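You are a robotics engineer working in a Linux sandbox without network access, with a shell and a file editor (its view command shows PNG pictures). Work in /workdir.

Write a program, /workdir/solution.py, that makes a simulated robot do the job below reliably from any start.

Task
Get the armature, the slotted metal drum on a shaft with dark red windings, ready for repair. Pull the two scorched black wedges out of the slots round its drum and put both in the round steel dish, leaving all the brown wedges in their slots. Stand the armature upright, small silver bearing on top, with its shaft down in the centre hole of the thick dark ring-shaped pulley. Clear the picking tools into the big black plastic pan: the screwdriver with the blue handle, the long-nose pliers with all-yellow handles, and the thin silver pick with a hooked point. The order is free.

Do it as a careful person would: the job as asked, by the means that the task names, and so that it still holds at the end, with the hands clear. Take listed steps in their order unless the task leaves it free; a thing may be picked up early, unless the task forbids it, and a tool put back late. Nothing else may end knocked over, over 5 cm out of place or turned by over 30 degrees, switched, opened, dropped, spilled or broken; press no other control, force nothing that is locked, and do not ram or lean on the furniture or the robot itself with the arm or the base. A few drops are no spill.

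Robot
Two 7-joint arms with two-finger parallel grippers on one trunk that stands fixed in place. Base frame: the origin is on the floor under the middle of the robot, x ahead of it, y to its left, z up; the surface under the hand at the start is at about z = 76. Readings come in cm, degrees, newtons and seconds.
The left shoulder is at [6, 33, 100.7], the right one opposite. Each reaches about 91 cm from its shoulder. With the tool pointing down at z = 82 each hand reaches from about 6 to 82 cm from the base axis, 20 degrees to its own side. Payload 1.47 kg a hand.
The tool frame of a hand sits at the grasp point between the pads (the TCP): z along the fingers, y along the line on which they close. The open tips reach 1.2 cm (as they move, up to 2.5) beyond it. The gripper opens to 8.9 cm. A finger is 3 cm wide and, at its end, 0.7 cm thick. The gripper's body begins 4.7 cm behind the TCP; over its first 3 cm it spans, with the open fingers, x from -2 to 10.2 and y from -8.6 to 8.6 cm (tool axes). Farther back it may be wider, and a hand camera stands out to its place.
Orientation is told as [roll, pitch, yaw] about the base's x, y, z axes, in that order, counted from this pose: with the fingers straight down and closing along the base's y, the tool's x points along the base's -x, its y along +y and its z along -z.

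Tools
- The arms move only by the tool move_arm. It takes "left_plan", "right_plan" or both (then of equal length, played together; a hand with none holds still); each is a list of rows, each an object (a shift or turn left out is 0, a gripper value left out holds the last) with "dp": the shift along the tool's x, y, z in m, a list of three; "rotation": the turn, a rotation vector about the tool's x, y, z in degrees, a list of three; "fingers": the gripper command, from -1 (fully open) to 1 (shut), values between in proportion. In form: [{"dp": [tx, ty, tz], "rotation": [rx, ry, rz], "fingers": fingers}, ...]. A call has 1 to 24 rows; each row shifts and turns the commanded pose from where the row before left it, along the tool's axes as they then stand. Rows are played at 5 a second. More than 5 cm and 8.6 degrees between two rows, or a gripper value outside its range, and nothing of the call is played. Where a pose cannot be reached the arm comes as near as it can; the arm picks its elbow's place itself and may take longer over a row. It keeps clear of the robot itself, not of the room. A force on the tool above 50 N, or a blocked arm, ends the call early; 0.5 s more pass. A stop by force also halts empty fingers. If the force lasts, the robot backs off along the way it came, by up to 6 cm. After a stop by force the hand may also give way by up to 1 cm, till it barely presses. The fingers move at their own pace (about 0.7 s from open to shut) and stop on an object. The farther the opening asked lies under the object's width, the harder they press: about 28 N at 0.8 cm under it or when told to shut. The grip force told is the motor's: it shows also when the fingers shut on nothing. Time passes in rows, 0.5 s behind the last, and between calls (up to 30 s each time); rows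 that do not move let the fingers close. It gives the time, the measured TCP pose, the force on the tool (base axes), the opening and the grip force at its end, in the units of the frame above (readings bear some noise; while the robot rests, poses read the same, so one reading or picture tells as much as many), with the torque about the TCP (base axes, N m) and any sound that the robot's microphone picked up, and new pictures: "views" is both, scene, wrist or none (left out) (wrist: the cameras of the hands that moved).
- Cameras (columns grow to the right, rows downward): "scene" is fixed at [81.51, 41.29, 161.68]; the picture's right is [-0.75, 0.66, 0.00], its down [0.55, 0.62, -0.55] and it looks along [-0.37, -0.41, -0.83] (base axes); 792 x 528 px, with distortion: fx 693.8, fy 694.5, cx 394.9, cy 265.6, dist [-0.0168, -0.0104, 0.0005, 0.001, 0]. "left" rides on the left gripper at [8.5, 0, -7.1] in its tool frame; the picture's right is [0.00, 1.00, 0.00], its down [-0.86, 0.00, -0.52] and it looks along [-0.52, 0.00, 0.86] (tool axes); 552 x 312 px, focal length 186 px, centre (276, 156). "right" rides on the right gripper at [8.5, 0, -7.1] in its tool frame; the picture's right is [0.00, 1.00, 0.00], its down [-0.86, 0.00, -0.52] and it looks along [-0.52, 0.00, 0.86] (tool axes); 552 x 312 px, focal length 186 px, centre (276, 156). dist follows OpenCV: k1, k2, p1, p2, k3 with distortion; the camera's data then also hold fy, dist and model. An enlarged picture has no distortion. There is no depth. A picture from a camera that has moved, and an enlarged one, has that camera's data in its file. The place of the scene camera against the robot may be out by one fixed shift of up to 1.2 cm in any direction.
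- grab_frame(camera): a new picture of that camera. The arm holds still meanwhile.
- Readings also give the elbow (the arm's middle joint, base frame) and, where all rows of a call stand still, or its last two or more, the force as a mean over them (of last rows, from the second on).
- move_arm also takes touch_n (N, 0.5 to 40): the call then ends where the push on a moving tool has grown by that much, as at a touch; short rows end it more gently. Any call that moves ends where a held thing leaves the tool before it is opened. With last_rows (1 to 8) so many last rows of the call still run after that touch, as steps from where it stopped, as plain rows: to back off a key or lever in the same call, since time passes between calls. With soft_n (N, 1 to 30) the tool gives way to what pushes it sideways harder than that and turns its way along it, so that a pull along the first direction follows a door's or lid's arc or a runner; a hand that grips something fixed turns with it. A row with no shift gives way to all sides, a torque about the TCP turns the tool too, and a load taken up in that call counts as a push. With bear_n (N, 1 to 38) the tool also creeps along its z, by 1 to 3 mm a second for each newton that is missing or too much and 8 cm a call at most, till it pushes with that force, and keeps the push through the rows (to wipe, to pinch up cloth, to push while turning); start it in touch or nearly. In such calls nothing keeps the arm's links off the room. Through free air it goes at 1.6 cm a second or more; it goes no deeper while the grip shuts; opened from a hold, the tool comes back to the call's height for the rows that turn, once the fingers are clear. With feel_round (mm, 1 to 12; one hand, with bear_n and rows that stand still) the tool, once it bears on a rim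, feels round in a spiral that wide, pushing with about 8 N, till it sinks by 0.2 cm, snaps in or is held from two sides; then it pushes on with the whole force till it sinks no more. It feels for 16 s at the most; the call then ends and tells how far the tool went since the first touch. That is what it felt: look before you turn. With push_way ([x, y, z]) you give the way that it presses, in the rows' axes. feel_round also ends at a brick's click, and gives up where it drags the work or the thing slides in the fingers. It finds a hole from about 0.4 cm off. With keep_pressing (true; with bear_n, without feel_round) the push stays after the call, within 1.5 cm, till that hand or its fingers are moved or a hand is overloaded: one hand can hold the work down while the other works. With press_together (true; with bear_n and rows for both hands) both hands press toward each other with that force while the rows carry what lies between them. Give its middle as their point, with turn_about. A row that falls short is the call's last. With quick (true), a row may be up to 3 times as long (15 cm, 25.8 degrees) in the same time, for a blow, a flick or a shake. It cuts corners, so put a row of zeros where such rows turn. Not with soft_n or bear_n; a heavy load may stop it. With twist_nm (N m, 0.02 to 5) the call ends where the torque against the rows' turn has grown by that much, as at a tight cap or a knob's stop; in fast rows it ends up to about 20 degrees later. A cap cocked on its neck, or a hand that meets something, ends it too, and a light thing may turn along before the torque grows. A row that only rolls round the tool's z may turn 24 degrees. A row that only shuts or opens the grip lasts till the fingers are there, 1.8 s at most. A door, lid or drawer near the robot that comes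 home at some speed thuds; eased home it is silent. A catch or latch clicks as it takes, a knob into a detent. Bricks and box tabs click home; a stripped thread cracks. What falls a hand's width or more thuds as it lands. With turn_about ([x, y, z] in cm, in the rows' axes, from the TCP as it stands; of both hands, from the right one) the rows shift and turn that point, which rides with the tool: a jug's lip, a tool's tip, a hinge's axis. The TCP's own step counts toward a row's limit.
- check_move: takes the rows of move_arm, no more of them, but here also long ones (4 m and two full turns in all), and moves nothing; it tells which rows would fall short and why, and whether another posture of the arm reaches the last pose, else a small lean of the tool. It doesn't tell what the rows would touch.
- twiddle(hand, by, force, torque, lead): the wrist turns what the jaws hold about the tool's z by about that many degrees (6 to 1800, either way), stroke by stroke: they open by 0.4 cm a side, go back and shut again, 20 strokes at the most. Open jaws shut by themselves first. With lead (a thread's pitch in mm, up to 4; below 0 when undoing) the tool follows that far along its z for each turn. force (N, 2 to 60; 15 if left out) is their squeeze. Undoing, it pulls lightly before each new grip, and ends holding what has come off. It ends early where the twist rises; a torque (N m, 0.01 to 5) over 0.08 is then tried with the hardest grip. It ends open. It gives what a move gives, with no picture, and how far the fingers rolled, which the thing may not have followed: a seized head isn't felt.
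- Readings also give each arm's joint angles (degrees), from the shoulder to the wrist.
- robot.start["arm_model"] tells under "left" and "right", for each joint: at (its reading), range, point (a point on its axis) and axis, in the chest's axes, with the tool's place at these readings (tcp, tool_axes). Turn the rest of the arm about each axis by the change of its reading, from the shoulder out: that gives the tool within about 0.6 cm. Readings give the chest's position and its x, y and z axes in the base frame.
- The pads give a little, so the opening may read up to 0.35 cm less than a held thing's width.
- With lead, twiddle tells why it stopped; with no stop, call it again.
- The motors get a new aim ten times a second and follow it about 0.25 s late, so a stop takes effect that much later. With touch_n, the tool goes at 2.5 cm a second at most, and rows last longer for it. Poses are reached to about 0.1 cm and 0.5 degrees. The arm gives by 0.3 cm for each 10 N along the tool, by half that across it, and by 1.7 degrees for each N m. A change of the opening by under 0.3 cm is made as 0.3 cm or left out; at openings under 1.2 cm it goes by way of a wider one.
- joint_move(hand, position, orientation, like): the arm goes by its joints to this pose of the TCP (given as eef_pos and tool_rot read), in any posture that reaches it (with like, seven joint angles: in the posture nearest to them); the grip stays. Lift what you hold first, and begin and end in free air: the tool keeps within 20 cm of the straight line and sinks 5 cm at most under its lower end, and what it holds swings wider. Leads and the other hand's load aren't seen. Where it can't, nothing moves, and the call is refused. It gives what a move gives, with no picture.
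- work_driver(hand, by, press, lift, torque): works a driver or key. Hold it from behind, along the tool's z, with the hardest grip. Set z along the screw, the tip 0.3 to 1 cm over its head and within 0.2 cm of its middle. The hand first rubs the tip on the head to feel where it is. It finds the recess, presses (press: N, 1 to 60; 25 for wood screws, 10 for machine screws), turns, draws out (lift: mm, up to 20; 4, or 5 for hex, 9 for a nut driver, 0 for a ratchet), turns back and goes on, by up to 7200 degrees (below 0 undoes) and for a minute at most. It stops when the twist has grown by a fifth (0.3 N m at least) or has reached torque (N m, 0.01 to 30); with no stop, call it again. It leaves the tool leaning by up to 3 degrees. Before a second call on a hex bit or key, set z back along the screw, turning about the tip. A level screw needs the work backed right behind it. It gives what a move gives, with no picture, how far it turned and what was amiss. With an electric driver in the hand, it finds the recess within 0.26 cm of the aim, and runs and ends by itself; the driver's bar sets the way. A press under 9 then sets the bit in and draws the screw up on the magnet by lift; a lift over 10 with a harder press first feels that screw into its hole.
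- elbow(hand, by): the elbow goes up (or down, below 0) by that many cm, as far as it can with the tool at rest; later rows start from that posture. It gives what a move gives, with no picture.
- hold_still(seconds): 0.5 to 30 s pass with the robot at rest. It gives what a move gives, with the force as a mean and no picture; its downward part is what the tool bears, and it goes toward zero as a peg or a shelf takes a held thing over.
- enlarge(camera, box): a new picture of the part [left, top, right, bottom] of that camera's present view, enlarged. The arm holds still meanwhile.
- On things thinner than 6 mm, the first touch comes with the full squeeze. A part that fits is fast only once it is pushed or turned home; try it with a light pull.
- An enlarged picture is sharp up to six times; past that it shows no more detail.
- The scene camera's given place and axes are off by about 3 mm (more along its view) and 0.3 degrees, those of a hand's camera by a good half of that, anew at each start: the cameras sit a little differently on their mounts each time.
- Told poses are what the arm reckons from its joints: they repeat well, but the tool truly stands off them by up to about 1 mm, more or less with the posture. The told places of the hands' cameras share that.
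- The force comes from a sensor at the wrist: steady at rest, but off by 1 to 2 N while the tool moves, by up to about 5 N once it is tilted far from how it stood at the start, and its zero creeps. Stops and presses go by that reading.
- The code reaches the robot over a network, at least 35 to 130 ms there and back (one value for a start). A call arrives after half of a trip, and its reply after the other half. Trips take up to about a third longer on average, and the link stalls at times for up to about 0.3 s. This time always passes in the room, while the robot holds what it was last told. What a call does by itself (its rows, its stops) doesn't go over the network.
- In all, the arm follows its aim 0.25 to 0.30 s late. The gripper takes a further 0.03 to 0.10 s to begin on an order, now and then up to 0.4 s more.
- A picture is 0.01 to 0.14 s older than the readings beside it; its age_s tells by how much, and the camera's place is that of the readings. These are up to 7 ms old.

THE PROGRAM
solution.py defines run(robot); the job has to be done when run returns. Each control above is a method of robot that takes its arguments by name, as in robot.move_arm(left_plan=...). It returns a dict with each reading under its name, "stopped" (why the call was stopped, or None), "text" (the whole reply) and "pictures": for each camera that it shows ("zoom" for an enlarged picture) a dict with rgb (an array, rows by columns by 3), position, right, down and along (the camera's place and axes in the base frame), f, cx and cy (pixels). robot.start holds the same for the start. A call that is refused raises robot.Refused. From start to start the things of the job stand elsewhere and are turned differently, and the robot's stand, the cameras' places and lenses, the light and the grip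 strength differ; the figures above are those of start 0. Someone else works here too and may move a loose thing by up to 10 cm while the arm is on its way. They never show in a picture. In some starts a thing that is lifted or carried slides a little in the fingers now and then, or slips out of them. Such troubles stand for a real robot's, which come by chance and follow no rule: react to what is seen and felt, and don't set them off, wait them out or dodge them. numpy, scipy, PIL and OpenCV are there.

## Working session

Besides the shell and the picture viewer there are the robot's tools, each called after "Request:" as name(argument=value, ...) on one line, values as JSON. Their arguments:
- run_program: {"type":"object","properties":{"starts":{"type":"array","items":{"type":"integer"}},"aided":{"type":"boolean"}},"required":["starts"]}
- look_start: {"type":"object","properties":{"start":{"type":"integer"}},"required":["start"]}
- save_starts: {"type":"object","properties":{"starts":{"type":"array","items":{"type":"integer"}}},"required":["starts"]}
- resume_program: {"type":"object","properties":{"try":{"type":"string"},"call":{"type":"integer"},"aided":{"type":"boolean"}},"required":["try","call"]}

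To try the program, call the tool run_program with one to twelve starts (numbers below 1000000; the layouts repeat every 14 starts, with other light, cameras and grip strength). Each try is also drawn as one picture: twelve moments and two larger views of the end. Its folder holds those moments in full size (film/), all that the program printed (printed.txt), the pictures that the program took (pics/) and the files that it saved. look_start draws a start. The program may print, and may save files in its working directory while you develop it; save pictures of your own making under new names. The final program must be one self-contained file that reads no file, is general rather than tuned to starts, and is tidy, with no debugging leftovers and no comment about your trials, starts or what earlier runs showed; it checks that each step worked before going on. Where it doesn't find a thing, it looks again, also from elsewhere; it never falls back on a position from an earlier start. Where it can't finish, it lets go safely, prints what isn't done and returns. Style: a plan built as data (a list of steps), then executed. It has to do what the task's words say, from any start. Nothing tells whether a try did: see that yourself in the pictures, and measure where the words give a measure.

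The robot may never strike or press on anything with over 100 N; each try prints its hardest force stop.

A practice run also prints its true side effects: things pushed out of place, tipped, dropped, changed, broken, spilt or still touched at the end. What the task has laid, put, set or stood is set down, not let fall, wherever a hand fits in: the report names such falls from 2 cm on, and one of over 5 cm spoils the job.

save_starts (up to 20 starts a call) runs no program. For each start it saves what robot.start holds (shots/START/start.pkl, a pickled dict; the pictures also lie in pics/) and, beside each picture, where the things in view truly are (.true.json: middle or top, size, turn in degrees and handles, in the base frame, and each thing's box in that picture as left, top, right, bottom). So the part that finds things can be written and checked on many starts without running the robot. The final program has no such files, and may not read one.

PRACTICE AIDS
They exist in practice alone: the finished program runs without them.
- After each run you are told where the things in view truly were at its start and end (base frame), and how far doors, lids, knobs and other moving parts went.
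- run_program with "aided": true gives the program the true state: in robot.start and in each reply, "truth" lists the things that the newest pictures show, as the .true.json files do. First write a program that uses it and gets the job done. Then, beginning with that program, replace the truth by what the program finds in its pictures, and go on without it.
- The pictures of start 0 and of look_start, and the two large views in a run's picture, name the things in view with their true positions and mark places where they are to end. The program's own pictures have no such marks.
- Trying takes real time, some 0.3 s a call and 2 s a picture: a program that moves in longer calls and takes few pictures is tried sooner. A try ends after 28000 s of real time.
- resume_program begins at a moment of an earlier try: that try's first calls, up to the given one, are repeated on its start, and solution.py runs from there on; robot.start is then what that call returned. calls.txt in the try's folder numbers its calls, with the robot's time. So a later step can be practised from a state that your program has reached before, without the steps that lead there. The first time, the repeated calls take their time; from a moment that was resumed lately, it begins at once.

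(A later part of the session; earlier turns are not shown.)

Request:
run_program(starts=[137,138,139,140,141,142], aided=true)

```text
start 137: the program ran to its end; ended at 533 s after 352 calls; force stops 0; side effects: wedge was dropped, not set down; scorched slot wedge was let fall 7 cm into its place; picture: runs/055_start137/film.png
truly, at the start (base frame, cm): scorched slot wedge middle [69.1, 0.2, 83.7], turned -132.0 degrees; steel parts dish middle [40.1, -37.0, 78.1], turned 112.0 degrees; scorched slot wedge middle [66.6, 2.0, 83.3], turned -132.0 degrees; armature middle [67.7, 0.2, 80.2], turned -132.0 degrees; pulley bore top [80.2, 3.1, 76.8], turned -90.0 degrees; screwdriver middle [72.0, -20.1, 77.8], turned 17.0 degrees; drain pan middle [35.0, -7.5, 78.9], turned -60.0 degrees; long nose pliers middle [74.5, -24.1, 77.0], turned 14.0 degrees; hook pick middle [64.7, 6.9, 76.9], turned -32.0 degrees; compressor shaft middle [62.6, 20.4, 87.8], turned to -0.0 degrees (shut 0.0, open 360.0); socket wrench middle [58.4, 10.0, 76.8], turned 4.0 degrees; compressor middle [63.0, 21.1, 82.0], turned -90.0 degrees; armature bearing middle [65.4, -2.4, 82.9], turned to -0.0 degrees (shut 0.0, open 360.0); wire scrap middle [59.5, -1.6, 76.6], turned -82.0 degrees; cold chisel middle [67.9, 13.4, 77.0], turned 1.0 degrees; 8 mm spanner middle [71.1, 7.4, 76.7], turned 147.0 degrees
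truly, at the end (base frame, cm): scorched slot wedge middle [40.9, -39.5, 77.6], turned 99.0 degrees; steel parts dish middle [40.1, -37.0, 78.1], turned 112.0 degrees; scorched slot wedge middle [66.8, -4.3, 77.0], turned -4.0 degrees; armature middle [80.1, 3.0, 82.3], turned -21.0 degrees; screwdriver middle [72.0, -20.1, 77.8], turned 17.0 degrees; drain pan middle [35.0, -7.5, 78.9], turned -60.0 degrees; long nose pliers middle [74.5, -24.1, 77.0], turned 14.0 degrees; hook pick middle [64.7, 6.9, 76.9], turned -32.0 degrees
truly, parts that move: compressor shaft turns from 0 (shut) to 360 (open) degrees: -0 at the start, -0 to -0 on the way, -0 at the end; armature bearing turns from 0 (shut) to 360 (open) degrees: -0 at the start, -0.7 to 1 on the way, 1 at the end; long nose pliers handle turns from 0 (shut) to 32 (open) degrees: 0 at the start, 0 to 0 on the way, 0 at the end; puller tip slides from -50 (shut) to 20 (open) mm: -0 at the start, -0 to -0 on the way, -0 at the end; puller right jaw turns from -8 (shut) to 30 (open) degrees: -0 at the start, -0 to -0 on the way, -0 at the end; pulley bearing turns from 0 (shut) to 360 (open) degrees: -0 at the start, -0 to -0 on the way, 0 at the end; puller left jaw turns from -8 (shut) to 30 (open) degrees: -0 at the start, -0 to -0 on the way, -0 at the end
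Setback on the way to 'one scorched wedge lies in the dish': the wedge slipped out of the fingers.
Setback on the way to 'both scorched wedges lie in the dish': the wedge slipped out of the fingers.
Lost on the way to 'both scorched wedges lie in the dish': a wedge is nowhere to be seen.
Lost on the way to 'both scorched wedges lie in the dish': a wedge is nowhere to be seen.
Not done: both scorched wedges lie in the dish.

start 138: the program ran to its end; ended at 425 s after 281 calls; force stops 0; side effects: none; picture: runs/055_start138/film.png
truly, at the start (base frame, cm): scorched slot wedge middle [64.1, 0.1, 83.7], turned -132.0 degrees; steel parts dish middle [32.1, -38.9, 78.1], turned 85.0 degrees; scorched slot wedge middle [61.6, 2.0, 83.3], turned -132.0 degrees; armature middle [62.7, 0.2, 80.2], turned -132.0 degrees; pulley bore top [75.2, 3.1, 76.8], turned -90.0 degrees; screwdriver middle [67.0, -20.1, 77.8], turned 17.0 degrees; drain pan middle [33.7, 6.3, 78.9], turned -72.0 degrees; long nose pliers middle [69.5, -24.1, 77.0], turned 14.0 degrees; hook pick middle [59.7, 6.9, 76.9], turned -32.0 degrees; compressor shaft middle [57.6, 20.4, 87.8], turned to -0.0 degrees (shut 0.0, open 360.0); armature bearing middle [60.4, -2.4, 82.9], turned to -0.0 degrees (shut 0.0, open 360.0); wire scrap middle [54.5, -1.6, 76.6], turned -82.0 degrees; extension bar middle [61.4, -5.6, 77.0], turned -164.0 degrees; deep socket middle [64.2, -9.5, 77.3], turned -129.0 degrees; socket wrench middle [53.4, 10.0, 76.8], turned 4.0 degrees; slot wedge middle [64.2, 1.8, 82.9], turned -132.0 degrees
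truly, at the end (base frame, cm): scorched slot wedge middle [62.2, 0.7, 77.5], turned -35.0 degrees; steel parts dish middle [32.1, -38.9, 78.1], turned 85.0 degrees; armature middle [75.2, 3.2, 82.3], turned -29.0 degrees; screwdriver middle [67.0, -20.1, 77.8], turned 17.0 degrees; drain pan middle [33.7, 6.3, 78.9], turned -72.0 degrees; long nose pliers middle [69.5, -24.1, 77.0], turned 14.0 degrees; hook pick middle [59.7, 6.9, 76.9], turned -32.0 degrees
truly, parts that move: compressor shaft turns from 0 (shut) to 360 (open) degrees: -0 at the start, -0 to -0 on the way, 0 at the end; armature bearing turns from 0 (shut) to 360 (open) degrees: -0 at the start, -0 to 3.9 on the way, 3.9 at the end; long nose pliers handle turns from 0 (shut) to 32 (open) degrees: 0 at the start, 0 to 0 on the way, 0 at the end; puller tip slides from -50 (shut) to 20 (open) mm: -0 at the start, -0 to -0 on the way, -0 at the end; puller right jaw turns from -8 (shut) to 30 (open) degrees: -0 at the start, -0 to -0 on the way, -0 at the end; pulley bearing turns from 0 (shut) to 360 (open) degrees: -0 at the start, -0 to -0 on the way, 0 at the end
Setback on the way to 'both scorched wedges lie in the dish': the hand met something on its way.
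Setback on the way to 'both scorched wedges lie in the dish': the wedge slipped out of the fingers.
Lost on the way to 'both scorched wedges lie in the dish': a wedge is nowhere to be seen.
Lost on the way to 'both scorched wedges lie in the dish': a wedge is nowhere to be seen.
Not done: both scorched wedges lie in the dish.

start 139: the program ran to its end; ended at 444 s after 311 calls; force stops 0; side effects: wedge was dropped, not set down; scorched slot wedge was let fall 6 cm into its place; picture: runs/055_start139/film.png
truly, at the start (base frame, cm): scorched slot wedge middle [64.1, 5.2, 83.7], turned -132.0 degrees; steel parts dish middle [42.2, -38.0, 78.1], turned -90.0 degrees; scorched slot wedge middle [61.6, 7.0, 83.3], turned -132.0 degrees; armature middle [62.7, 5.2, 80.2], turned -132.0 degrees; pulley bore top [75.2, 8.1, 76.8], turned -90.0 degrees; screwdriver middle [67.0, -15.1, 77.8], turned 17.0 degrees; drain pan middle [33.1, 28.7, 78.9], turned -75.0 degrees; long nose pliers middle [69.5, -19.1, 77.0], turned 14.0 degrees; hook pick middle [59.7, 11.9, 76.9], turned -32.0 degrees; compressor shaft middle [57.6, 25.4, 87.8], turned to -0.0 degrees (shut 0.0, open 360.0); socket wrench middle [53.4, 15.0, 76.8], turned 4.0 degrees; compressor middle [58.0, 26.1, 82.0], turned -90.0 degrees; armature bearing middle [60.4, 2.6, 82.9], turned to -0.0 degrees (shut 0.0, open 360.0); slot wedge middle [64.2, 6.8, 82.9], turned -132.0 degrees; slot wedge middle [65.4, 5.2, 82.4], turned -132.0 degrees; cold chisel middle [62.9, 18.4, 77.0], turned 1.0 degrees
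truly, at the end (base frame, cm): scorched slot wedge middle [42.5, -40.4, 77.6], turned 59.0 degrees; steel parts dish middle [42.2, -38.0, 78.1], turned -90.0 degrees; scorched slot wedge middle [62.7, -4.4, 77.4], turned 68.0 degrees; armature middle [75.1, 8.1, 82.3], turned 2.0 degrees; screwdriver middle [67.0, -15.1, 77.8], turned 17.0 degrees; drain pan middle [33.1, 28.7, 78.9], turned -75.0 degrees; long nose pliers middle [69.5, -19.1, 77.0], turned 14.0 degrees; hook pick middle [59.7, 11.9, 76.9], turned -32.0 degrees
truly, parts that move: compressor shaft turns from 0 (shut) to 360 (open) degrees: -0 at the start, -0 to -0 on the way, -0 at the end; armature bearing turns from 0 (shut) to 360 (open) degrees: -0 at the start, -0.7 to 0.6 on the way, 0.3 at the end; long nose pliers handle turns from 0 (shut) to 32 (open) degrees: 0 at the start, 0 to 0 on the way, 0 at the end; puller tip slides from -50 (shut) to 20 (open) mm: -0 at the start, -0 to -0 on the way, -0 at the end; puller right jaw turns from -8 (shut) to 30 (open) degrees: -0 at the start, -0 to -0 on the way, -0 at the end; pulley bearing turns from 0 (shut) to 360 (open) degrees: -0 at the start, -0 to -0 on the way, 0 at the end
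Setback on the way to 'one scorched wedge lies in the dish': the wedge slipped out of the fingers.
Lost on the way to 'both scorched wedges lie in the dish': a wedge is nowhere to be seen.
Lost on the way to 'both scorched wedges lie in the dish': a wedge is nowhere to be seen.
Not done: both scorched wedges lie in the dish.

start 140: the program ran to its end; ended at 512 s after 316 calls; force stops 0; side effects: none; picture: runs/055_start140/film.png
truly, at the start (base frame, cm): scorched slot wedge middle [64.1, 5.1, 83.7], turned -132.0 degrees; steel parts dish middle [32.8, -11.6, 78.1], turned 37.0 degrees; scorched slot wedge middle [61.6, 7.0, 83.3], turned -132.0 degrees; armature middle [62.7, 5.2, 80.2], turned -132.0 degrees; pulley bore top [75.2, 8.1, 76.8], turned -90.0 degrees; screwdriver middle [67.0, -15.1, 77.8], turned 17.0 degrees; drain pan middle [28.6, 16.3, 78.9], turned -176.0 degrees; long nose pliers middle [69.5, -19.1, 77.0], turned 14.0 degrees; hook pick middle [59.7, 11.9, 76.9], turned -32.0 degrees; compressor shaft middle [57.6, 25.4, 87.8], turned to -0.0 degrees (shut 0.0, open 360.0); armature bearing middle [60.4, 2.6, 82.9], turned to -0.0 degrees (shut 0.0, open 360.0); socket wrench middle [53.4, 15.0, 76.8], turned 4.0 degrees; slot wedge middle [63.3, 7.5, 82.8], turned -132.0 degrees; compressor middle [58.0, 26.1, 82.0], turned -90.0 degrees; slot wedge middle [64.2, 6.8, 82.9], turned -132.0 degrees; wire scrap middle [54.5, 3.4, 76.6], turned -82.0 degrees
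truly, at the end (base frame, cm): steel parts dish middle [32.8, -11.6, 78.1], turned 37.0 degrees; scorched slot wedge middle [33.3, -14.1, 77.6], turned -170.0 degrees; armature middle [74.9, 6.8, 82.3], turned 22.0 degrees; screwdriver middle [67.0, -15.1, 77.8], turned 17.0 degrees; drain pan middle [28.6, 16.3, 78.9], turned -176.0 degrees; long nose pliers middle [69.5, -19.1, 77.0], turned 14.0 degrees; hook pick middle [59.7, 11.9, 76.9], turned -32.0 degrees
truly, parts that move: compressor shaft turns from 0 (shut) to 360 (open) degrees: -0 at the start, -0 to -0 on the way, -0 at the end; armature bearing turns from 0 (shut) to 360 (open) degrees: -0 at the start, -2.3 to 0.7 on the way, 0.6 at the end; long nose pliers handle turns from 0 (shut) to 32 (open) degrees: 0 at the start, 0 to 0 on the way, 0 at the end; puller tip slides from -50 (shut) to 20 (open) mm: -0 at the start, -0 to -0 on the way, -0 at the end; puller right jaw turns from -8 (shut) to 30 (open) degrees: -0 at the start, -0 to -0 on the way, -0 at the end; puller screw turns from 0 (shut) to 360 (open) degrees: -0 at the start, -0 to -0 on the way, -0 at the end; pulley bearing turns from 0 (shut) to 360 (open) degrees: -0 at the start, -0 to 1 on the way, 1 at the end; puller left jaw turns from -8 (shut) to 30 (open) degrees: -0 at the start, -0 to -0 on the way, -0 at the end
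The job is done.

start 141: the program ran to its end; ended at 530 s after 322 calls; force stops 0; side effects: none; picture: runs/055_start141/film.png
truly, at the start (base frame, cm): scorched slot wedge middle [64.1, 0.1, 83.7], turned -132.0 degrees; steel parts dish middle [31.1, -40.3, 78.1], turned -18.0 degrees; scorched slot wedge middle [61.6, 2.0, 83.3], turned -132.0 degrees; armature middle [62.7, 0.2, 80.2], turned -132.0 degrees; pulley bore top [75.2, 3.1, 76.8], turned -90.0 degrees; screwdriver middle [67.0, -20.1, 77.8], turned 17.0 degrees; drain pan middle [30.7, -9.6, 78.9], turned -2.0 degrees; long nose pliers middle [69.5, -24.1, 77.0], turned 14.0 degrees; hook pick middle [59.7, 6.9, 76.9], turned -32.0 degrees; compressor shaft middle [57.6, 20.4, 87.8], turned to -0.0 degrees (shut 0.0, open 360.0); armature bearing middle [60.4, -2.4, 82.9], turned to -0.0 degrees (shut 0.0, open 360.0); long nose pliers handle middle [68.2, -22.8, 77.0], turned to 0.0 degrees (shut 0.0, open 32.0); deep socket middle [64.2, -9.5, 77.3], turned -129.0 degrees; extension bar middle [61.4, -5.6, 77.0], turned -164.0 degrees; socket wrench middle [53.4, 10.0, 76.8], turned 4.0 degrees; compressor middle [58.0, 21.1, 82.0], turned -90.0 degrees
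truly, at the end (base frame, cm): scorched slot wedge middle [30.9, -42.8, 77.5], turned 180.0 degrees; steel parts dish middle [31.1, -40.3, 78.1], turned -18.0 degrees; armature middle [75.3, 3.6, 82.3], turned -21.0 degrees; screwdriver middle [67.0, -20.1, 77.8], turned 17.0 degrees; drain pan middle [30.7, -9.6, 78.9], turned -2.0 degrees; long nose pliers middle [69.5, -24.1, 77.0], turned 14.0 degrees; hook pick middle [59.7, 6.9, 76.9], turned -32.0 degrees
truly, parts that move: compressor shaft turns from 0 (shut) to 360 (open) degrees: -0 at the start, -0 to -0 on the way, -0 at the end; armature bearing turns from 0 (shut) to 360 (open) degrees: -0 at the start, -0.7 to 1 on the way, -0.6 at the end; long nose pliers handle turns from 0 (shut) to 32 (open) degrees: 0 at the start, 0 to 0 on the way, 0 at the end; puller tip slides from -50 (shut) to 20 (open) mm: -0 at the start, -0 to -0 on the way, -0 at the end; puller right jaw turns from -8 (shut) to 30 (open) degrees: -0 at the start, -0 to -0 on the way, -0 at the end; pulley bearing turns from 0 (shut) to 360 (open) degrees: -0 at the start, -0 to -0 on the way, 0 at the end; puller left jaw turns from -8 (shut) to 30 (open) degrees: -0 at the start, -0 to -0 on the way, -0 at the end
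Setback on the way to 'one scorched wedge lies in the dish': the wedge slipped out of the fingers.
Setback on the way to 'one scorched wedge lies in the dish': the fingers closed to 0.00 cm, not on something 0.3 cm wide.
The job is done.

start 142: the program ran to its end; ended at 527 s after 357 calls; force stops 0; side effects: none; picture: runs/055_start142/film.png
truly, at the start (base frame, cm): scorched slot wedge middle [64.1, 5.1, 83.7], turned -132.0 degrees; steel parts dish middle [35.9, -14.0, 78.1], turned -19.0 degrees; scorched slot wedge middle [61.6, 7.0, 83.3], turned -132.0 degrees; armature middle [62.7, 5.2, 80.2], turned -132.0 degrees; pulley bore top [75.2, 8.1, 76.8], turned -90.0 degrees; screwdriver middle [67.0, -15.1, 77.8], turned 17.0 degrees; drain pan middle [31.1, 25.3, 78.9], turned 52.0 degrees; long nose pliers middle [69.5, -19.1, 77.0], turned 14.0 degrees; hook pick middle [59.7, 11.9, 76.9], turned -32.0 degrees; compressor shaft middle [57.6, 25.4, 87.8], turned to -0.0 degrees (shut 0.0, open 360.0); compressor middle [58.0, 26.1, 82.0], turned -90.0 degrees; socket wrench middle [53.4, 15.0, 76.8], turned 4.0 degrees; armature bearing middle [60.4, 2.6, 82.9], turned to -0.0 degrees (shut 0.0, open 360.0); cold chisel middle [62.9, 18.3, 77.0], turned 1.0 degrees; extension bar middle [61.4, -0.6, 77.0], turned -164.0 degrees; slot wedge middle [65.4, 5.2, 82.4], turned -132.0 degrees
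truly, at the end (base frame, cm): scorched slot wedge middle [36.1, -12.5, 77.6], turned 14.0 degrees; steel parts dish middle [35.9, -14.0, 78.1], turned -19.0 degrees; scorched slot wedge middle [35.8, -16.1, 77.6], turned -90.0 degrees; armature middle [75.4, 8.1, 82.3], turned -58.0 degrees; screwdriver middle [67.0, -15.1, 77.8], turned 17.0 degrees; drain pan middle [31.1, 25.3, 78.9], turned 52.0 degrees; long nose pliers middle [69.5, -19.1, 77.0], turned 14.0 degrees; hook pick middle [59.7, 11.9, 76.9], turned -32.0 degrees
truly, parts that move: compressor shaft turns from 0 (shut) to 360 (open) degrees: -0 at the start, -0 to -0 on the way, -0 at the end; armature bearing turns from 0 (shut) to 360 (open) degrees: -0 at the start, -0.2 to -0 on the way, -0.1 at the end; long nose pliers handle turns from 0 (shut) to 32 (open) degrees: 0 at the start, 0 to 0 on the way, 0 at the end; puller tip slides from -50 (shut) to 20 (open) mm: -0 at the start, -0 to -0 on the way, -0 at the end; puller right jaw turns from -8 (shut) to 30 (open) degrees: -0 at the start, -0 to -0 on the way, -0 at the end; pulley bearing turns from 0 (shut) to 360 (open) degrees: -0 at the start, -0 to -0 on the way, 0 at the end
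Setback on the way to 'the armature stands upright in the pulley': the armature slipped out of the fingers.
Setback on the way to 'one scorched wedge lies in the dish': the wedge slipped out of the fingers.
Setback on the way to 'one scorched wedge lies in the dish': the wedge slipped out of the fingers.
Setback on the way to 'one scorched wedge lies in the dish': the fingers did not get down beside the wedge.
The job is done.
```

```bash
cd /workdir; ls; ls runs | tail -15; wc -l src/*.py; cat build.sh
```

```text
build.sh
dev
pics
runs
shots
solution.py
src
start0
054_start132
054_start133
054_start134
054_start135
054_start136
055_start137
055_start138
055_start139
055_start140
055_start141
055_start142
dishset.pkl
dishset2.pkl
looseset.pkl
wset.pkl
  133 src/a_geom.py
  121 src/b_kin.py
  168 src/c_rig.py
  357 src/d_vision.py
  178 src/e_armature.py
  254 src/f_routes.py
  306 src/g_eyes.py
  356 src/h_job.py
   47 src/i_plan.py
 1920 total
#!/bin/sh
# ./build.sh        -> final program;  ./build.sh dev [extra.py] -> with the probe
cd /workdir; cat src/[a-z]_*.py > solution.py
[ "$1" = dev ] && cat dev/probe.py $2 >> solution.py
python3 -c "import ast;ast.parse(open('solution.py').read())" && wc -l solution.py
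```

```bash
cd /workdir; for s in 137 138 139; do echo "=== $s"; tail -n 45 runs/055_start$s/log.txt | cut -c1-200; done
```

```text
=== 137
  v71 armature_at 0.48 err [0.11, -0.01, 0.06] 1.1
  signs -36:0.25 -19:0.18 0:0.85 18:0.12 36:0.08 true [0]
  feel right 0.72 z 84.82
  clasp right 0.15 N 24.2
DROP wedge 5 of 21 at [65.27, -5.52, 86.62]
  rest [0.3, 0.6, -0.3]
PRINT Setback on the way to 'both scorched wedges lie in the dish': the wedge slipped out of the fingers.
  v73 dish 0.8 err [-0.0, -0.14] 0
FOUND dish err [-0.0, -0.14] 0 t 492
  v74 wedges count 1 true [[40.9, -39.5, 77.6], [66.8, -4.3, 77.0]]
  v75 wedges count 1 true [[40.9, -39.5, 77.6], [66.8, -4.3, 77.0]]
  v76 wedges count 1 true [[40.9, -39.5, 77.6], [66.8, -4.3, 77.0]]
  v77 wedges count 1 true [[40.9, -39.5, 77.6], [66.8, -4.3, 77.0]]
  v78 wedges true [[40.9, -39.5, 77.6], [66.8, -4.3, 77.0]]
  v79 wedges true [[40.9, -39.5, 77.6], [66.8, -4.3, 77.0]]
  v80 wedges true [[40.9, -39.5, 77.6], [66.8, -4.3, 77.0]]
  v81 wedges true [[40.9, -39.5, 77.6], [66.8, -4.3, 77.0]]
  v82 wedges true [[40.9, -39.5, 77.6], [66.8, -4.3, 77.0]]
  v83 wedges (0.95, [41.1, -39.5]) true [[40.9, -39.5, 77.6], [66.8, -4.3, 77.0]]
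  v84 wedges true [[40.9, -39.5, 77.6], [66.8, -4.3, 77.0]]
  v85 wedges true [[40.9, -39.5, 77.6], [66.8, -4.3, 77.0]]
  v86 wedges true [[40.9, -39.5, 77.6], [66.8, -4.3, 77.0]]
  v87 wedges true [[40.9, -39.5, 77.6], [66.8, -4.3, 77.0]]
PRINT Lost on the way to 'both scorched wedges lie in the dish': a wedge is nowhere to be seen.
  v88 dish 0.82 err [-0.0, -0.14] 0
FOUND dish err [-0.0, -0.14] 0 t 507
  v89 wedges count 1 true [[40.9, -39.5, 77.6], [66.8, -4.3, 77.0]]
  v90 wedges count 1 true [[40.9, -39.5, 77.6], [66.8, -4.3, 77.0]]
  v91 wedges count 1 true [[40.9, -39.5, 77.6], [66.8, -4.3, 77.0]]
  v92 wedges count 1 true [[40.9, -39.5, 77.6], [66.8, -4.3, 77.0]]
  v93 wedges true [[40.9, -39.5, 77.6], [66.8, -4.3, 77.0]]
  v94 wedges true [[40.9, -39.5, 77.6], [66.8, -4.3, 77.0]]
  v95 wedges true [[40.9, -39.5, 77.6], [66.8, -4.3, 77.0]]
  v96 wedges true [[40.9, -39.5, 77.6], [66.8, -4.3, 77.0]]
  v97 wedges true [[40.9, -39.5, 77.6], [66.8, -4.3, 77.0]]
  v98 wedges (0.95, [41.1, -39.5]) true [[40.9, -39.5, 77.6], [66.8, -4.3, 77.0]]
  v99 wedges true [[40.9, -39.5, 77.6], [66.8, -4.3, 77.0]]
  v100 wedges true [[40.9, -39.5, 77.6], [66.8, -4.3, 77.0]]
  v101 wedges true [[40.9, -39.5, 77.6], [66.8, -4.3, 77.0]]
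  v102 wedges true [[40.9, -39.5, 77.6], [66.8, -4.3, 77.0]]
PRINT Lost on the way to 'both scorched wedges lie in the dish': a wedge is nowhere to be seen.
  v103 armature 0.76 err [0.03, -0.09, 0.06] 1.4
FOUND armature err [0.03, -0.09, 0.06] 1.4 t 528
  v104 pulley's rim 0.78 at [80.22, 3.08, 80.1]
PRINT Not done: both scorched wedges lie in the dish.
=== 138
  v49 armature 0.71 err [-0.38, -0.17, 0.09] 2.2
FOUND armature err [-0.38, -0.17, 0.09] 2.2 t 311
  v50 pulley's rim 0.66 at [74.82, 2.93, 80.1]
  v51 armature_at 0.45 err [-0.26, -0.37, -0.05] 0.3
  signs -34:0.19 -17:0.15 1:0.01 20:0.07 38:0.21 true [-108]
  v53 armature_at 0.51 err [-0.36, 0.12, -0.07] 5.1
  signs -39:0.17 -22:0.15 -3:0.04 14:0.08 31:0.14 true [-58]
  v55 armature_at 0.57 err [0.19, 0.24, -0.03] 0.7
  signs -46:0.35 -29:0.15 -9:0.85 8:0.08 24:0.03 43:0.20 true [-13]
ROUTE pull left (45, 0) t 334
  clasp right 2.29 N 27.8
  v57 armature_at 0.55 err [0.21, 0.08, -0.04] 0.6
  signs -37:0.34 -20:0.26 -1:0.75 17:0.24 35:0.27 true [0]
  feel left 0.75 z 85.22
  clasp left 0.16 N 24.0
  STOP stopped in row 7 (left hand): the held thing left the tool; the commanded pose is now the 
PRINT Setback on the way to 'both scorched wedges lie in the dish': the wedge slipped out of the fingers.
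  v59 dish 0.81 err [-0.42, -0.15] 0
FOUND dish err [-0.42, -0.15] 0 t 391
  v60 wedges count 1 true [[62.2, 0.7, 77.5], [32.3, -41.0, 77.6]]
  v61 wedges count 1 true [[62.2, 0.7, 77.5], [32.3, -41.0, 77.6]]
  v62 wedges count 1 true [[62.2, 0.7, 77.5], [32.3, -41.0, 77.6]]
  v63 wedges count 1 true [[62.2, 0.7, 77.5], [32.3, -41.0, 77.6]]
  v64 wedges true [[62.2, 0.7, 77.5], [32.3, -41.0, 77.6]]
  v65 wedges true [[62.2, 0.7, 77.5], [32.3, -41.0, 77.6]]
  v66 wedges true [[62.2, 0.7, 77.5], [32.3, -41.0, 77.6]]
  v67 wedges true [[62.2, 0.7, 77.5], [32.3, -41.0, 77.6]]
  v68 wedges true [[62.2, 0.7, 77.5], [32.3, -41.0, 77.6]]
PRINT Lost on the way to 'both scorched wedges lie in the dish': a wedge is nowhere to be seen.
  v69 dish 0.79 err [-0.42, -0.15] 0
FOUND dish err [-0.42, -0.15] 0 t 407
  v70 wedges count 1 true [[62.2, 0.7, 77.5], [32.3, -41.0, 77.6]]
  v71 wedges count 1 true [[62.2, 0.7, 77.5], [32.3, -41.0, 77.6]]
  v72 wedges count 1 true [[62.2, 0.7, 77.5], [32.3, -41.0, 77.6]]
  v73 wedges count 1 true [[62.2, 0.7, 77.5], [32.3, -41.0, 77.6]]
  v74 wedges true [[62.2, 0.7, 77.5], [32.3, -41.0, 77.6]]
  v75 wedges true [[62.2, 0.7, 77.5], [32.3, -41.0, 77.6]]
  v76 wedges true [[62.2, 0.7, 77.5], [32.3, -41.0, 77.6]]
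  v77 wedges true [[62.2, 0.7, 77.5], [32.3, -41.0, 77.6]]
  v78 wedges true [[62.2, 0.7, 77.5], [32.3, -41.0, 77.6]]
PRINT Lost on the way to 'both scorched wedges lie in the dish': a wedge is nowhere to be seen.
  v79 armature 0.72 err [-0.42, -0.22, 0.06] 1.7
FOUND armature err [-0.42, -0.22, 0.06] 1.7 t 420
  v80 pulley's rim 0.64 at [74.78, 2.89, 80.1]
PRINT Not done: both scorched wedges lie in the dish.
=== 139
  signs -36:0.27 -19:0.17 0:0.81 19:0.13 37:0.01 true [-1]
  feel right 0.68 z 84.89
  clasp right 0.17 N 24.1
  v64 dish 0.82 err [0.12, -0.1] 0
  lower wedge high by 0.93
  v65 dish 0.8 err [0.12, -0.25] 0
FOUND dish err [0.12, -0.25] 0 t 398
  v66 wedges count 1 true [[42.5, -40.4, 77.6], [62.7, -4.4, 77.4]]
  v67 wedges count 1 true [[42.5, -40.4, 77.6], [62.7, -4.4, 77.4]]
  v68 wedges count 1 true [[42.5, -40.4, 77.6], [62.7, -4.4, 77.4]]
  v69 wedges count 1 true [[42.5, -40.4, 77.6], [62.7, -4.4, 77.4]]
  v70 dish 0.79 err [-0.04, -0.25] 0
FOUND dish err [-0.04, -0.25] 0 t 404
  v71 wedges count 1 true [[42.5, -40.4, 77.6], [62.7, -4.4, 77.4]]
  v72 wedges count 1 true [[42.5, -40.4, 77.6], [62.7, -4.4, 77.4]]
  v73 wedges count 1 true [[42.5, -40.4, 77.6], [62.7, -4.4, 77.4]]
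  v74 wedges count 1 true [[42.5, -40.4, 77.6], [62.7, -4.4, 77.4]]
  v75 wedges true [[42.5, -40.4, 77.6], [62.7, -4.4, 77.4]]
  v76 wedges true [[42.5, -40.4, 77.6], [62.7, -4.4, 77.4]]
  v77 wedges true [[42.5, -40.4, 77.6], [62.7, -4.4, 77.4]]
  v78 wedges true [[42.5, -40.4, 77.6], [62.7, -4.4, 77.4]]
  v79 wedges true [[42.5, -40.4, 77.6], [62.7, -4.4, 77.4]]
PRINT Lost on the way to 'both scorched wedges lie in the dish': a wedge is nowhere to be seen.
  v80 dish 0.81 err [0.12, -0.1] 0
FOUND dish err [0.12, -0.1] 0 t 418
  v81 wedges count 1 true [[42.5, -40.4, 77.6], [62.7, -4.4, 77.4]]
  v82 wedges count 1 true [[42.5, -40.4, 77.6], [62.7, -4.4, 77.4]]
  v83 wedges count 1 true [[42.5, -40.4, 77.6], [62.7, -4.4, 77.4]]
  v84 wedges count 1 true [[42.5, -40.4, 77.6], [62.7, -4.4, 77.4]]
  v85 wedges true [[42.5, -40.4, 77.6], [62.7, -4.4, 77.4]]
  v86 wedges true [[42.5, -40.4, 77.6], [62.7, -4.4, 77.4]]
  v87 wedges true [[42.5, -40.4, 77.6], [62.7, -4.4, 77.4]]
  v88 wedges true [[42.5, -40.4, 77.6], [62.7, -4.4, 77.4]]
  v89 wedges true [[42.5, -40.4, 77.6], [62.7, -4.4, 77.4]]
PRINT Lost on the way to 'both scorched wedges lie in the dish': a wedge is nowhere to be seen.
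  v90 dish 0.81 err [0.12, -0.1] 0
FOUND dish err [0.12, -0.1] 0 t 432
  v91 wedges count 1 true [[42.5, -40.4, 77.6], [62.7, -4.4, 77.4]]
  v92 wedges count 1 true [[42.5, -40.4, 77.6], [62.7, -4.4, 77.4]]
  v93 wedges count 1 true [[42.5, -40.4, 77.6], [62.7, -4.4, 77.4]]
  v94 wedges count 1 true [[42.5, -40.4, 77.6], [62.7, -4.4, 77.4]]
  v95 armature 0.78 err [-0.01, -0.12, -0.0] 1.5
FOUND armature err [-0.01, -0.12, -0.0] 1.5 t 440
  v96 pulley's rim 0.75 at [75.18, 8.07, 80.1]
PRINT Not done: both scorched wedges lie in the dish.
```

```bash
cd /workdir; cat src/a_geom.py src/c_rig.py
```

```text
"""Get the armature ready for repair.

The armature is stood in the pulley, its two scorched wedges are pulled and laid in the dish, and the pick, the
screwdriver and the pliers are laid in the pan. PLAN, at the end, lists the steps. Each has a check made with the
cameras and an action that is repeated, in another way if need be, till the check holds.

Lengths are in cm, angles in degrees unless a name says otherwise, and forces in N.
"""

import itertools
from collections import Counter, namedtuple
from contextlib import suppress

import cv2
import numpy as np
from scipy.spatial.transform import Rotation

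UP = np.array([0.0, 0.0, 1.0])
SIDE = {"left": 1.0, "right": -1.0}
OTHER = {"left": "right", "right": "left"}

Pose = namedtuple("Pose", "p R")


class Setback(Exception):
    """A step did not go as meant; it may be tried again."""


class OutOfReach(Setback):
    """Neither arm has a way to make the move."""


class Lost(Setback):
    """A thing is not to be found."""


# --------------------------------------------------------------------------- geometry

def unit(v):
    v = np.asarray(v, float)
    return v / np.linalg.norm(v, axis=-1, keepdims=True)


def heading(azimuth):
    a = np.radians(azimuth)
    return np.array([np.cos(a), np.sin(a), 0.0])


def azimuth_of(v):
    return np.degrees(np.arctan2(v[1], v[0]))


def wrap(angle, period=360.0):
    return (angle + period / 2) % period - period / 2


def at_height(p, z):
    return np.array([p[0], p[1], z], float)


def flat_distance(a, b):
    return float(np.hypot(a[0] - b[0], a[1] - b[1]))


def turn(axis, angle):
    return cv2.Rodrigues(unit(axis) * np.radians(angle))[0]


def turn_between(Ra, Rb):
    """Rotation vector, in degrees about the axes of Ra, that leads from Ra to Rb."""
    return np.degrees(Rotation.from_matrix(Ra.T @ Rb).as_rotvec())


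def distance(a, b):
    """How far apart two poses are, with ten degrees counting as a centimetre."""
    return np.linalg.norm(a.p - b.p) + np.linalg.norm(turn_between(a.R, b.R)) / 10


def frame(z, x):
    """Axes whose third is z and whose first lies as near to x as it can."""
    z = unit(z)
    x = unit(x - z * np.dot(x, z))
    return np.column_stack([x, np.cross(z, x), z])


def leaning(azimuth, tilt):
    """Tool axes: fingers down, tipped by tilt toward azimuth, with the camera on that side."""
    t = np.radians(tilt)
    return frame(heading(azimuth) * np.sin(t) - UP * np.cos(t), heading(azimuth) * np.cos(t) + UP * np.sin(t))


def rolled(R):
    """The same grasp with the camera on the other side."""
    return R * [-1.0, -1.0, 1.0]


def shifted(pose, by):
    return Pose(pose.p + by, pose.R)


def raised(pose, z):
    return Pose(at_height(pose.p, max(z, pose.p[2])), pose.R)


def backed(pose, by):
    return shifted(pose, -by * pose.R[:, 2])


def subdivide(start, poses, step, swing):
    """The way from start through poses, cut into pieces of at most step cm and swing degrees."""
    pieces = []
    for goal in poses:
        spin = turn_between(start.R, goal.R)
        n = int(np.ceil(max(np.linalg.norm(goal.p - start.p) / step, np.linalg.norm(spin) / swing, 1e-6)))
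        for f in np.arange(1, n + 1) / n:
            pieces.append(Pose(start.p + f * (goal.p - start.p), start.R @ cv2.Rodrigues(np.radians(f * spin))[0]))
        start = goal
    return pieces


def swung(pose, pivot, yaw, to):
    """Poses that turn the tool by yaw about the upright through pivot while that point travels to `to`."""
    n = int(np.ceil(abs(yaw) / 30 + 1e-6))
    poses = []
    for f in np.arange(1, n + 1) / n:
        Q = turn(UP, f * yaw)
        poses.append(Pose(pivot + f * (to - pivot) + Q @ (pose.p - pivot), Q @ pose.R))
    return poses


def both_ways(yaw):
    """The turns to the left and to the right that come to this yaw, without the needlessly long."""
    return [y for y in (wrap(yaw), wrap(yaw) - 360 * np.sign(wrap(yaw))) if abs(y) < 290][:1 + (wrap(yaw) != 0)]


# --------------------------------------------------------------------------- moving the robot

TABLE = 76.0
CLUTTER_TOP = TABLE + 14.0      # nothing within reach on the bench stands taller
CRUISE = TABLE + 23.0           # TCP height at which a hand may swing about freely

HARDEST_ROUTE = 45.0

Route = namedtuple("Route", "hand poses cost detail", defaults=(0.0, None))


class Rig:
    """The robot, with its latest readings and with moves in the base frame."""

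    def __init__(self, robot):
        self.robot = robot
        self.now = robot.start
        self.arms = {hand: Arm(robot.start, hand) for hand in SIDE}
        self.homes = {hand: self.posture(hand)[0] for hand in SIDE}
        self.refused = {hand: [] for hand in SIDE}      # poses to which no way was found

    def pose(self, hand):
        R = Rotation.from_euler("xyz", self.now[hand + "_tool_rot"], degrees=True).as_matrix()
        return Pose(np.array(self.now[hand + "_eef_pos"], float), R @ TOOL_DOWN)

    def posture(self, hand):
        return np.radians([self.now[hand + "_joint angles"]])

    def opening(self, hand):
        return self.now[hand + "_grip_width"]

    def force(self, hand):
        return np.array(self.now[hand + "_ft_force"], float)

    def call(self, control, **arguments):
        try:
            return getattr(self.robot, control)(**arguments)
        except self.robot.Refused as refusal:
            raise Setback(f"{control} was refused: {refusal}") from None

    def play(self, hand, rows, **options):
        self.now = self.call("move_arm", **{hand + "_plan": rows}, **options)
        return self.now["stopped"]

    def slide(self, hand, poses, step=4.0, swing=8.0, **options):
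        """Go straight from pose to pose; gives the reason if the way was cut short."""
        here, rows = self.pose(hand), []
        for pose in subdivide(here, poses, step, swing):
            rows.append({"dp": ((pose.p - here.p) @ here.R / 100).tolist(),
                         "rotation": turn_between(here.R, pose.R).tolist()})
            here = pose
        for first in range(0, len(rows), 24):
            stopped = self.play(hand, rows[first:first + 24], **options)
            if stopped:
                return stopped
        return None

    def is_gripping(self, hand):
        return self.now[hand + "_finger_force"] > 5

    def is_at(self, hand, pose, within=0.6, turned=3.0):
        here = self.pose(hand)
        return np.linalg.norm(here.p - pose.p) < within and np.linalg.norm(turn_between(here.R, pose.R)) < turned

    def move(self, hand, poses, **options):
        """Like slide, but the last pose has to be reached."""
        stopped = self.slide(hand, poses, **options)
        if not stopped and not self.is_at(hand, poses[-1]):
            stopped = self.slide(hand, poses[-1:], **options)
        if stopped or not self.is_at(hand, poses[-1]):
            raise Setback(f"the {hand} hand did not arrive: {stopped or 'out of reach'}")

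    def set_opening(self, hand, opening, **options):
        row = {"fingers": float(np.clip(1 - 2 * opening / FULL_OPENING, -1, 1))}
        if abs(self.opening(hand) - opening) > 0.1:
            self.play(hand, [row, row], **options)
        return self.opening(hand)

    def rest(self, hand):
        """The steady force on a hand."""
        self.now = self.call("hold_still", seconds=0.5)
        return self.force(hand)

    def best(self, routes):
        """The easiest of the routes, and the posture to begin it in."""
        def weighed(route):
            refusals = sum(distance(pose, route.poses[0]) < 6 for pose in self.refused[route.hand])
            return route._replace(cost=route.cost + min(15, 8 * refusals))

        found, lowest, postures = None, HARDEST_ROUTE, {}
        for route in sorted(map(weighed, routes), key=lambda route: route.cost):
            arm, first = self.arms[route.hand], route.poses[0]
            if route.cost >= lowest - 1 or arm.overreach(route.poses) > 0:
                continue
            key = (route.hand, first.p.tobytes(), first.R.tobytes())
            q = postures[key] = postures[key] if key in postures else arm.postures(first)
            if len(q):
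                change = np.abs(q - self.posture(route.hand)).max(axis=1)
                cost = route.cost + 0.3 * change + arm.follow(q, route.poses, lowest - route.cost)
                if cost.min() < lowest:
                    found, lowest = (route, q[cost.argmin()]), cost.min()
        if found is None:
            raise OutOfReach("no way within reach")
        return found

    def clearance(self, hand, q):
        """The least room that postures leave to the clutter and to the other arm."""
        centres, radii = self.arms[hand].balls(q)
        others, other_radii = self.arms[OTHER[hand]].balls(self.posture(OTHER[hand]))
        gaps = np.linalg.norm(centres[:, :, None] - others[0], axis=3) - radii[:, None] - other_radii
        return min(gaps.min(), (centres[..., 2] - radii).min() - CLUTTER_TOP)

    def swing_to(self, hand, q):
        """Go by the joints to a posture, through another one if the direct way is not clear; gives whether it did."""
        arm, fractions = self.arms[hand], np.linspace(0, 1, 16)[:, None]
        halfway = [(self.posture(hand)[0] + q) / 2 - np.radians([0, lift, 0, 0, 0, 0, 0]) for lift in (15, 35)]
        for way in [[q], [halfway[0], q], [halfway[1], q], [self.homes[hand], q]]:
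            start = self.posture(hand)[0]
            legs = [a + fractions * (b - a) for a, b in zip([start] + way, way)]
            if self.clearance(hand, np.vstack(legs)) < min(0.0, self.clearance(hand, np.array([start, q])) - 0.5):
                continue
            with suppress(Setback):
                for goal in way:
                    tcp, R = (value[0] for value in arm.forward(goal[None])[:2])
                    angles = Rotation.from_matrix(R @ TOOL_DOWN).as_euler("xyz", degrees=True)
                    self.now = self.call("joint_move", hand=hand, position=tcp.tolist(),
                                         orientation=angles.tolist(), like=np.degrees(goal).tolist())
                return True
        return False

    def over(self, hand, pose):
        """A pose at cruising height from which the hand can come down to this one."""
        return self.arms[hand].drawn_in(raised(pose, CRUISE))

    def rise(self, hand):
        here = self.pose(hand)
        if here.p[2] < CRUISE - 1:
            self.slide(hand, [self.over(hand, here)])

    def begin(self, routes, prepare=None):
        """Choose among the routes and bring its empty hand to the first pose, in a posture fit for the rest."""
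        for _ in range(4):
            route, q = self.best(routes)
            hand = route.hand
            if prepare:
                prepare(route)
            self.rise(hand)
            if self.swing_to(hand, q):
                self.move(hand, route.poses[:1])
                return route
            self.refused[hand].append(route.poses[0])
            self.slide(hand, [Pose(self.arms[hand].forward(self.homes[hand][None])[0][0], self.pose(hand).R)])
        raise Setback(f"no clear way for the {hand} arm")

    def make_room(self, route):
        """Park the other hand, unless it is well away from the route."""
        other = OTHER[route.hand]
        y = [pose.p[1] for pose in route.poses + [self.pose(route.hand)]]
        if min(SIDE[other] * (self.pose(other).p[1] - np.array(y))) < 45:
            self.park(other)

    def park(self, hand):
        """Take an empty hand out of the way, to its own side."""
        pose = Pose(np.array([22.0, 62.0 * SIDE[hand], CRUISE + 8]), leaning(60 * SIDE[hand], 0))
        if not self.is_at(hand, pose):
            self.begin([Route(hand, [pose])])
```

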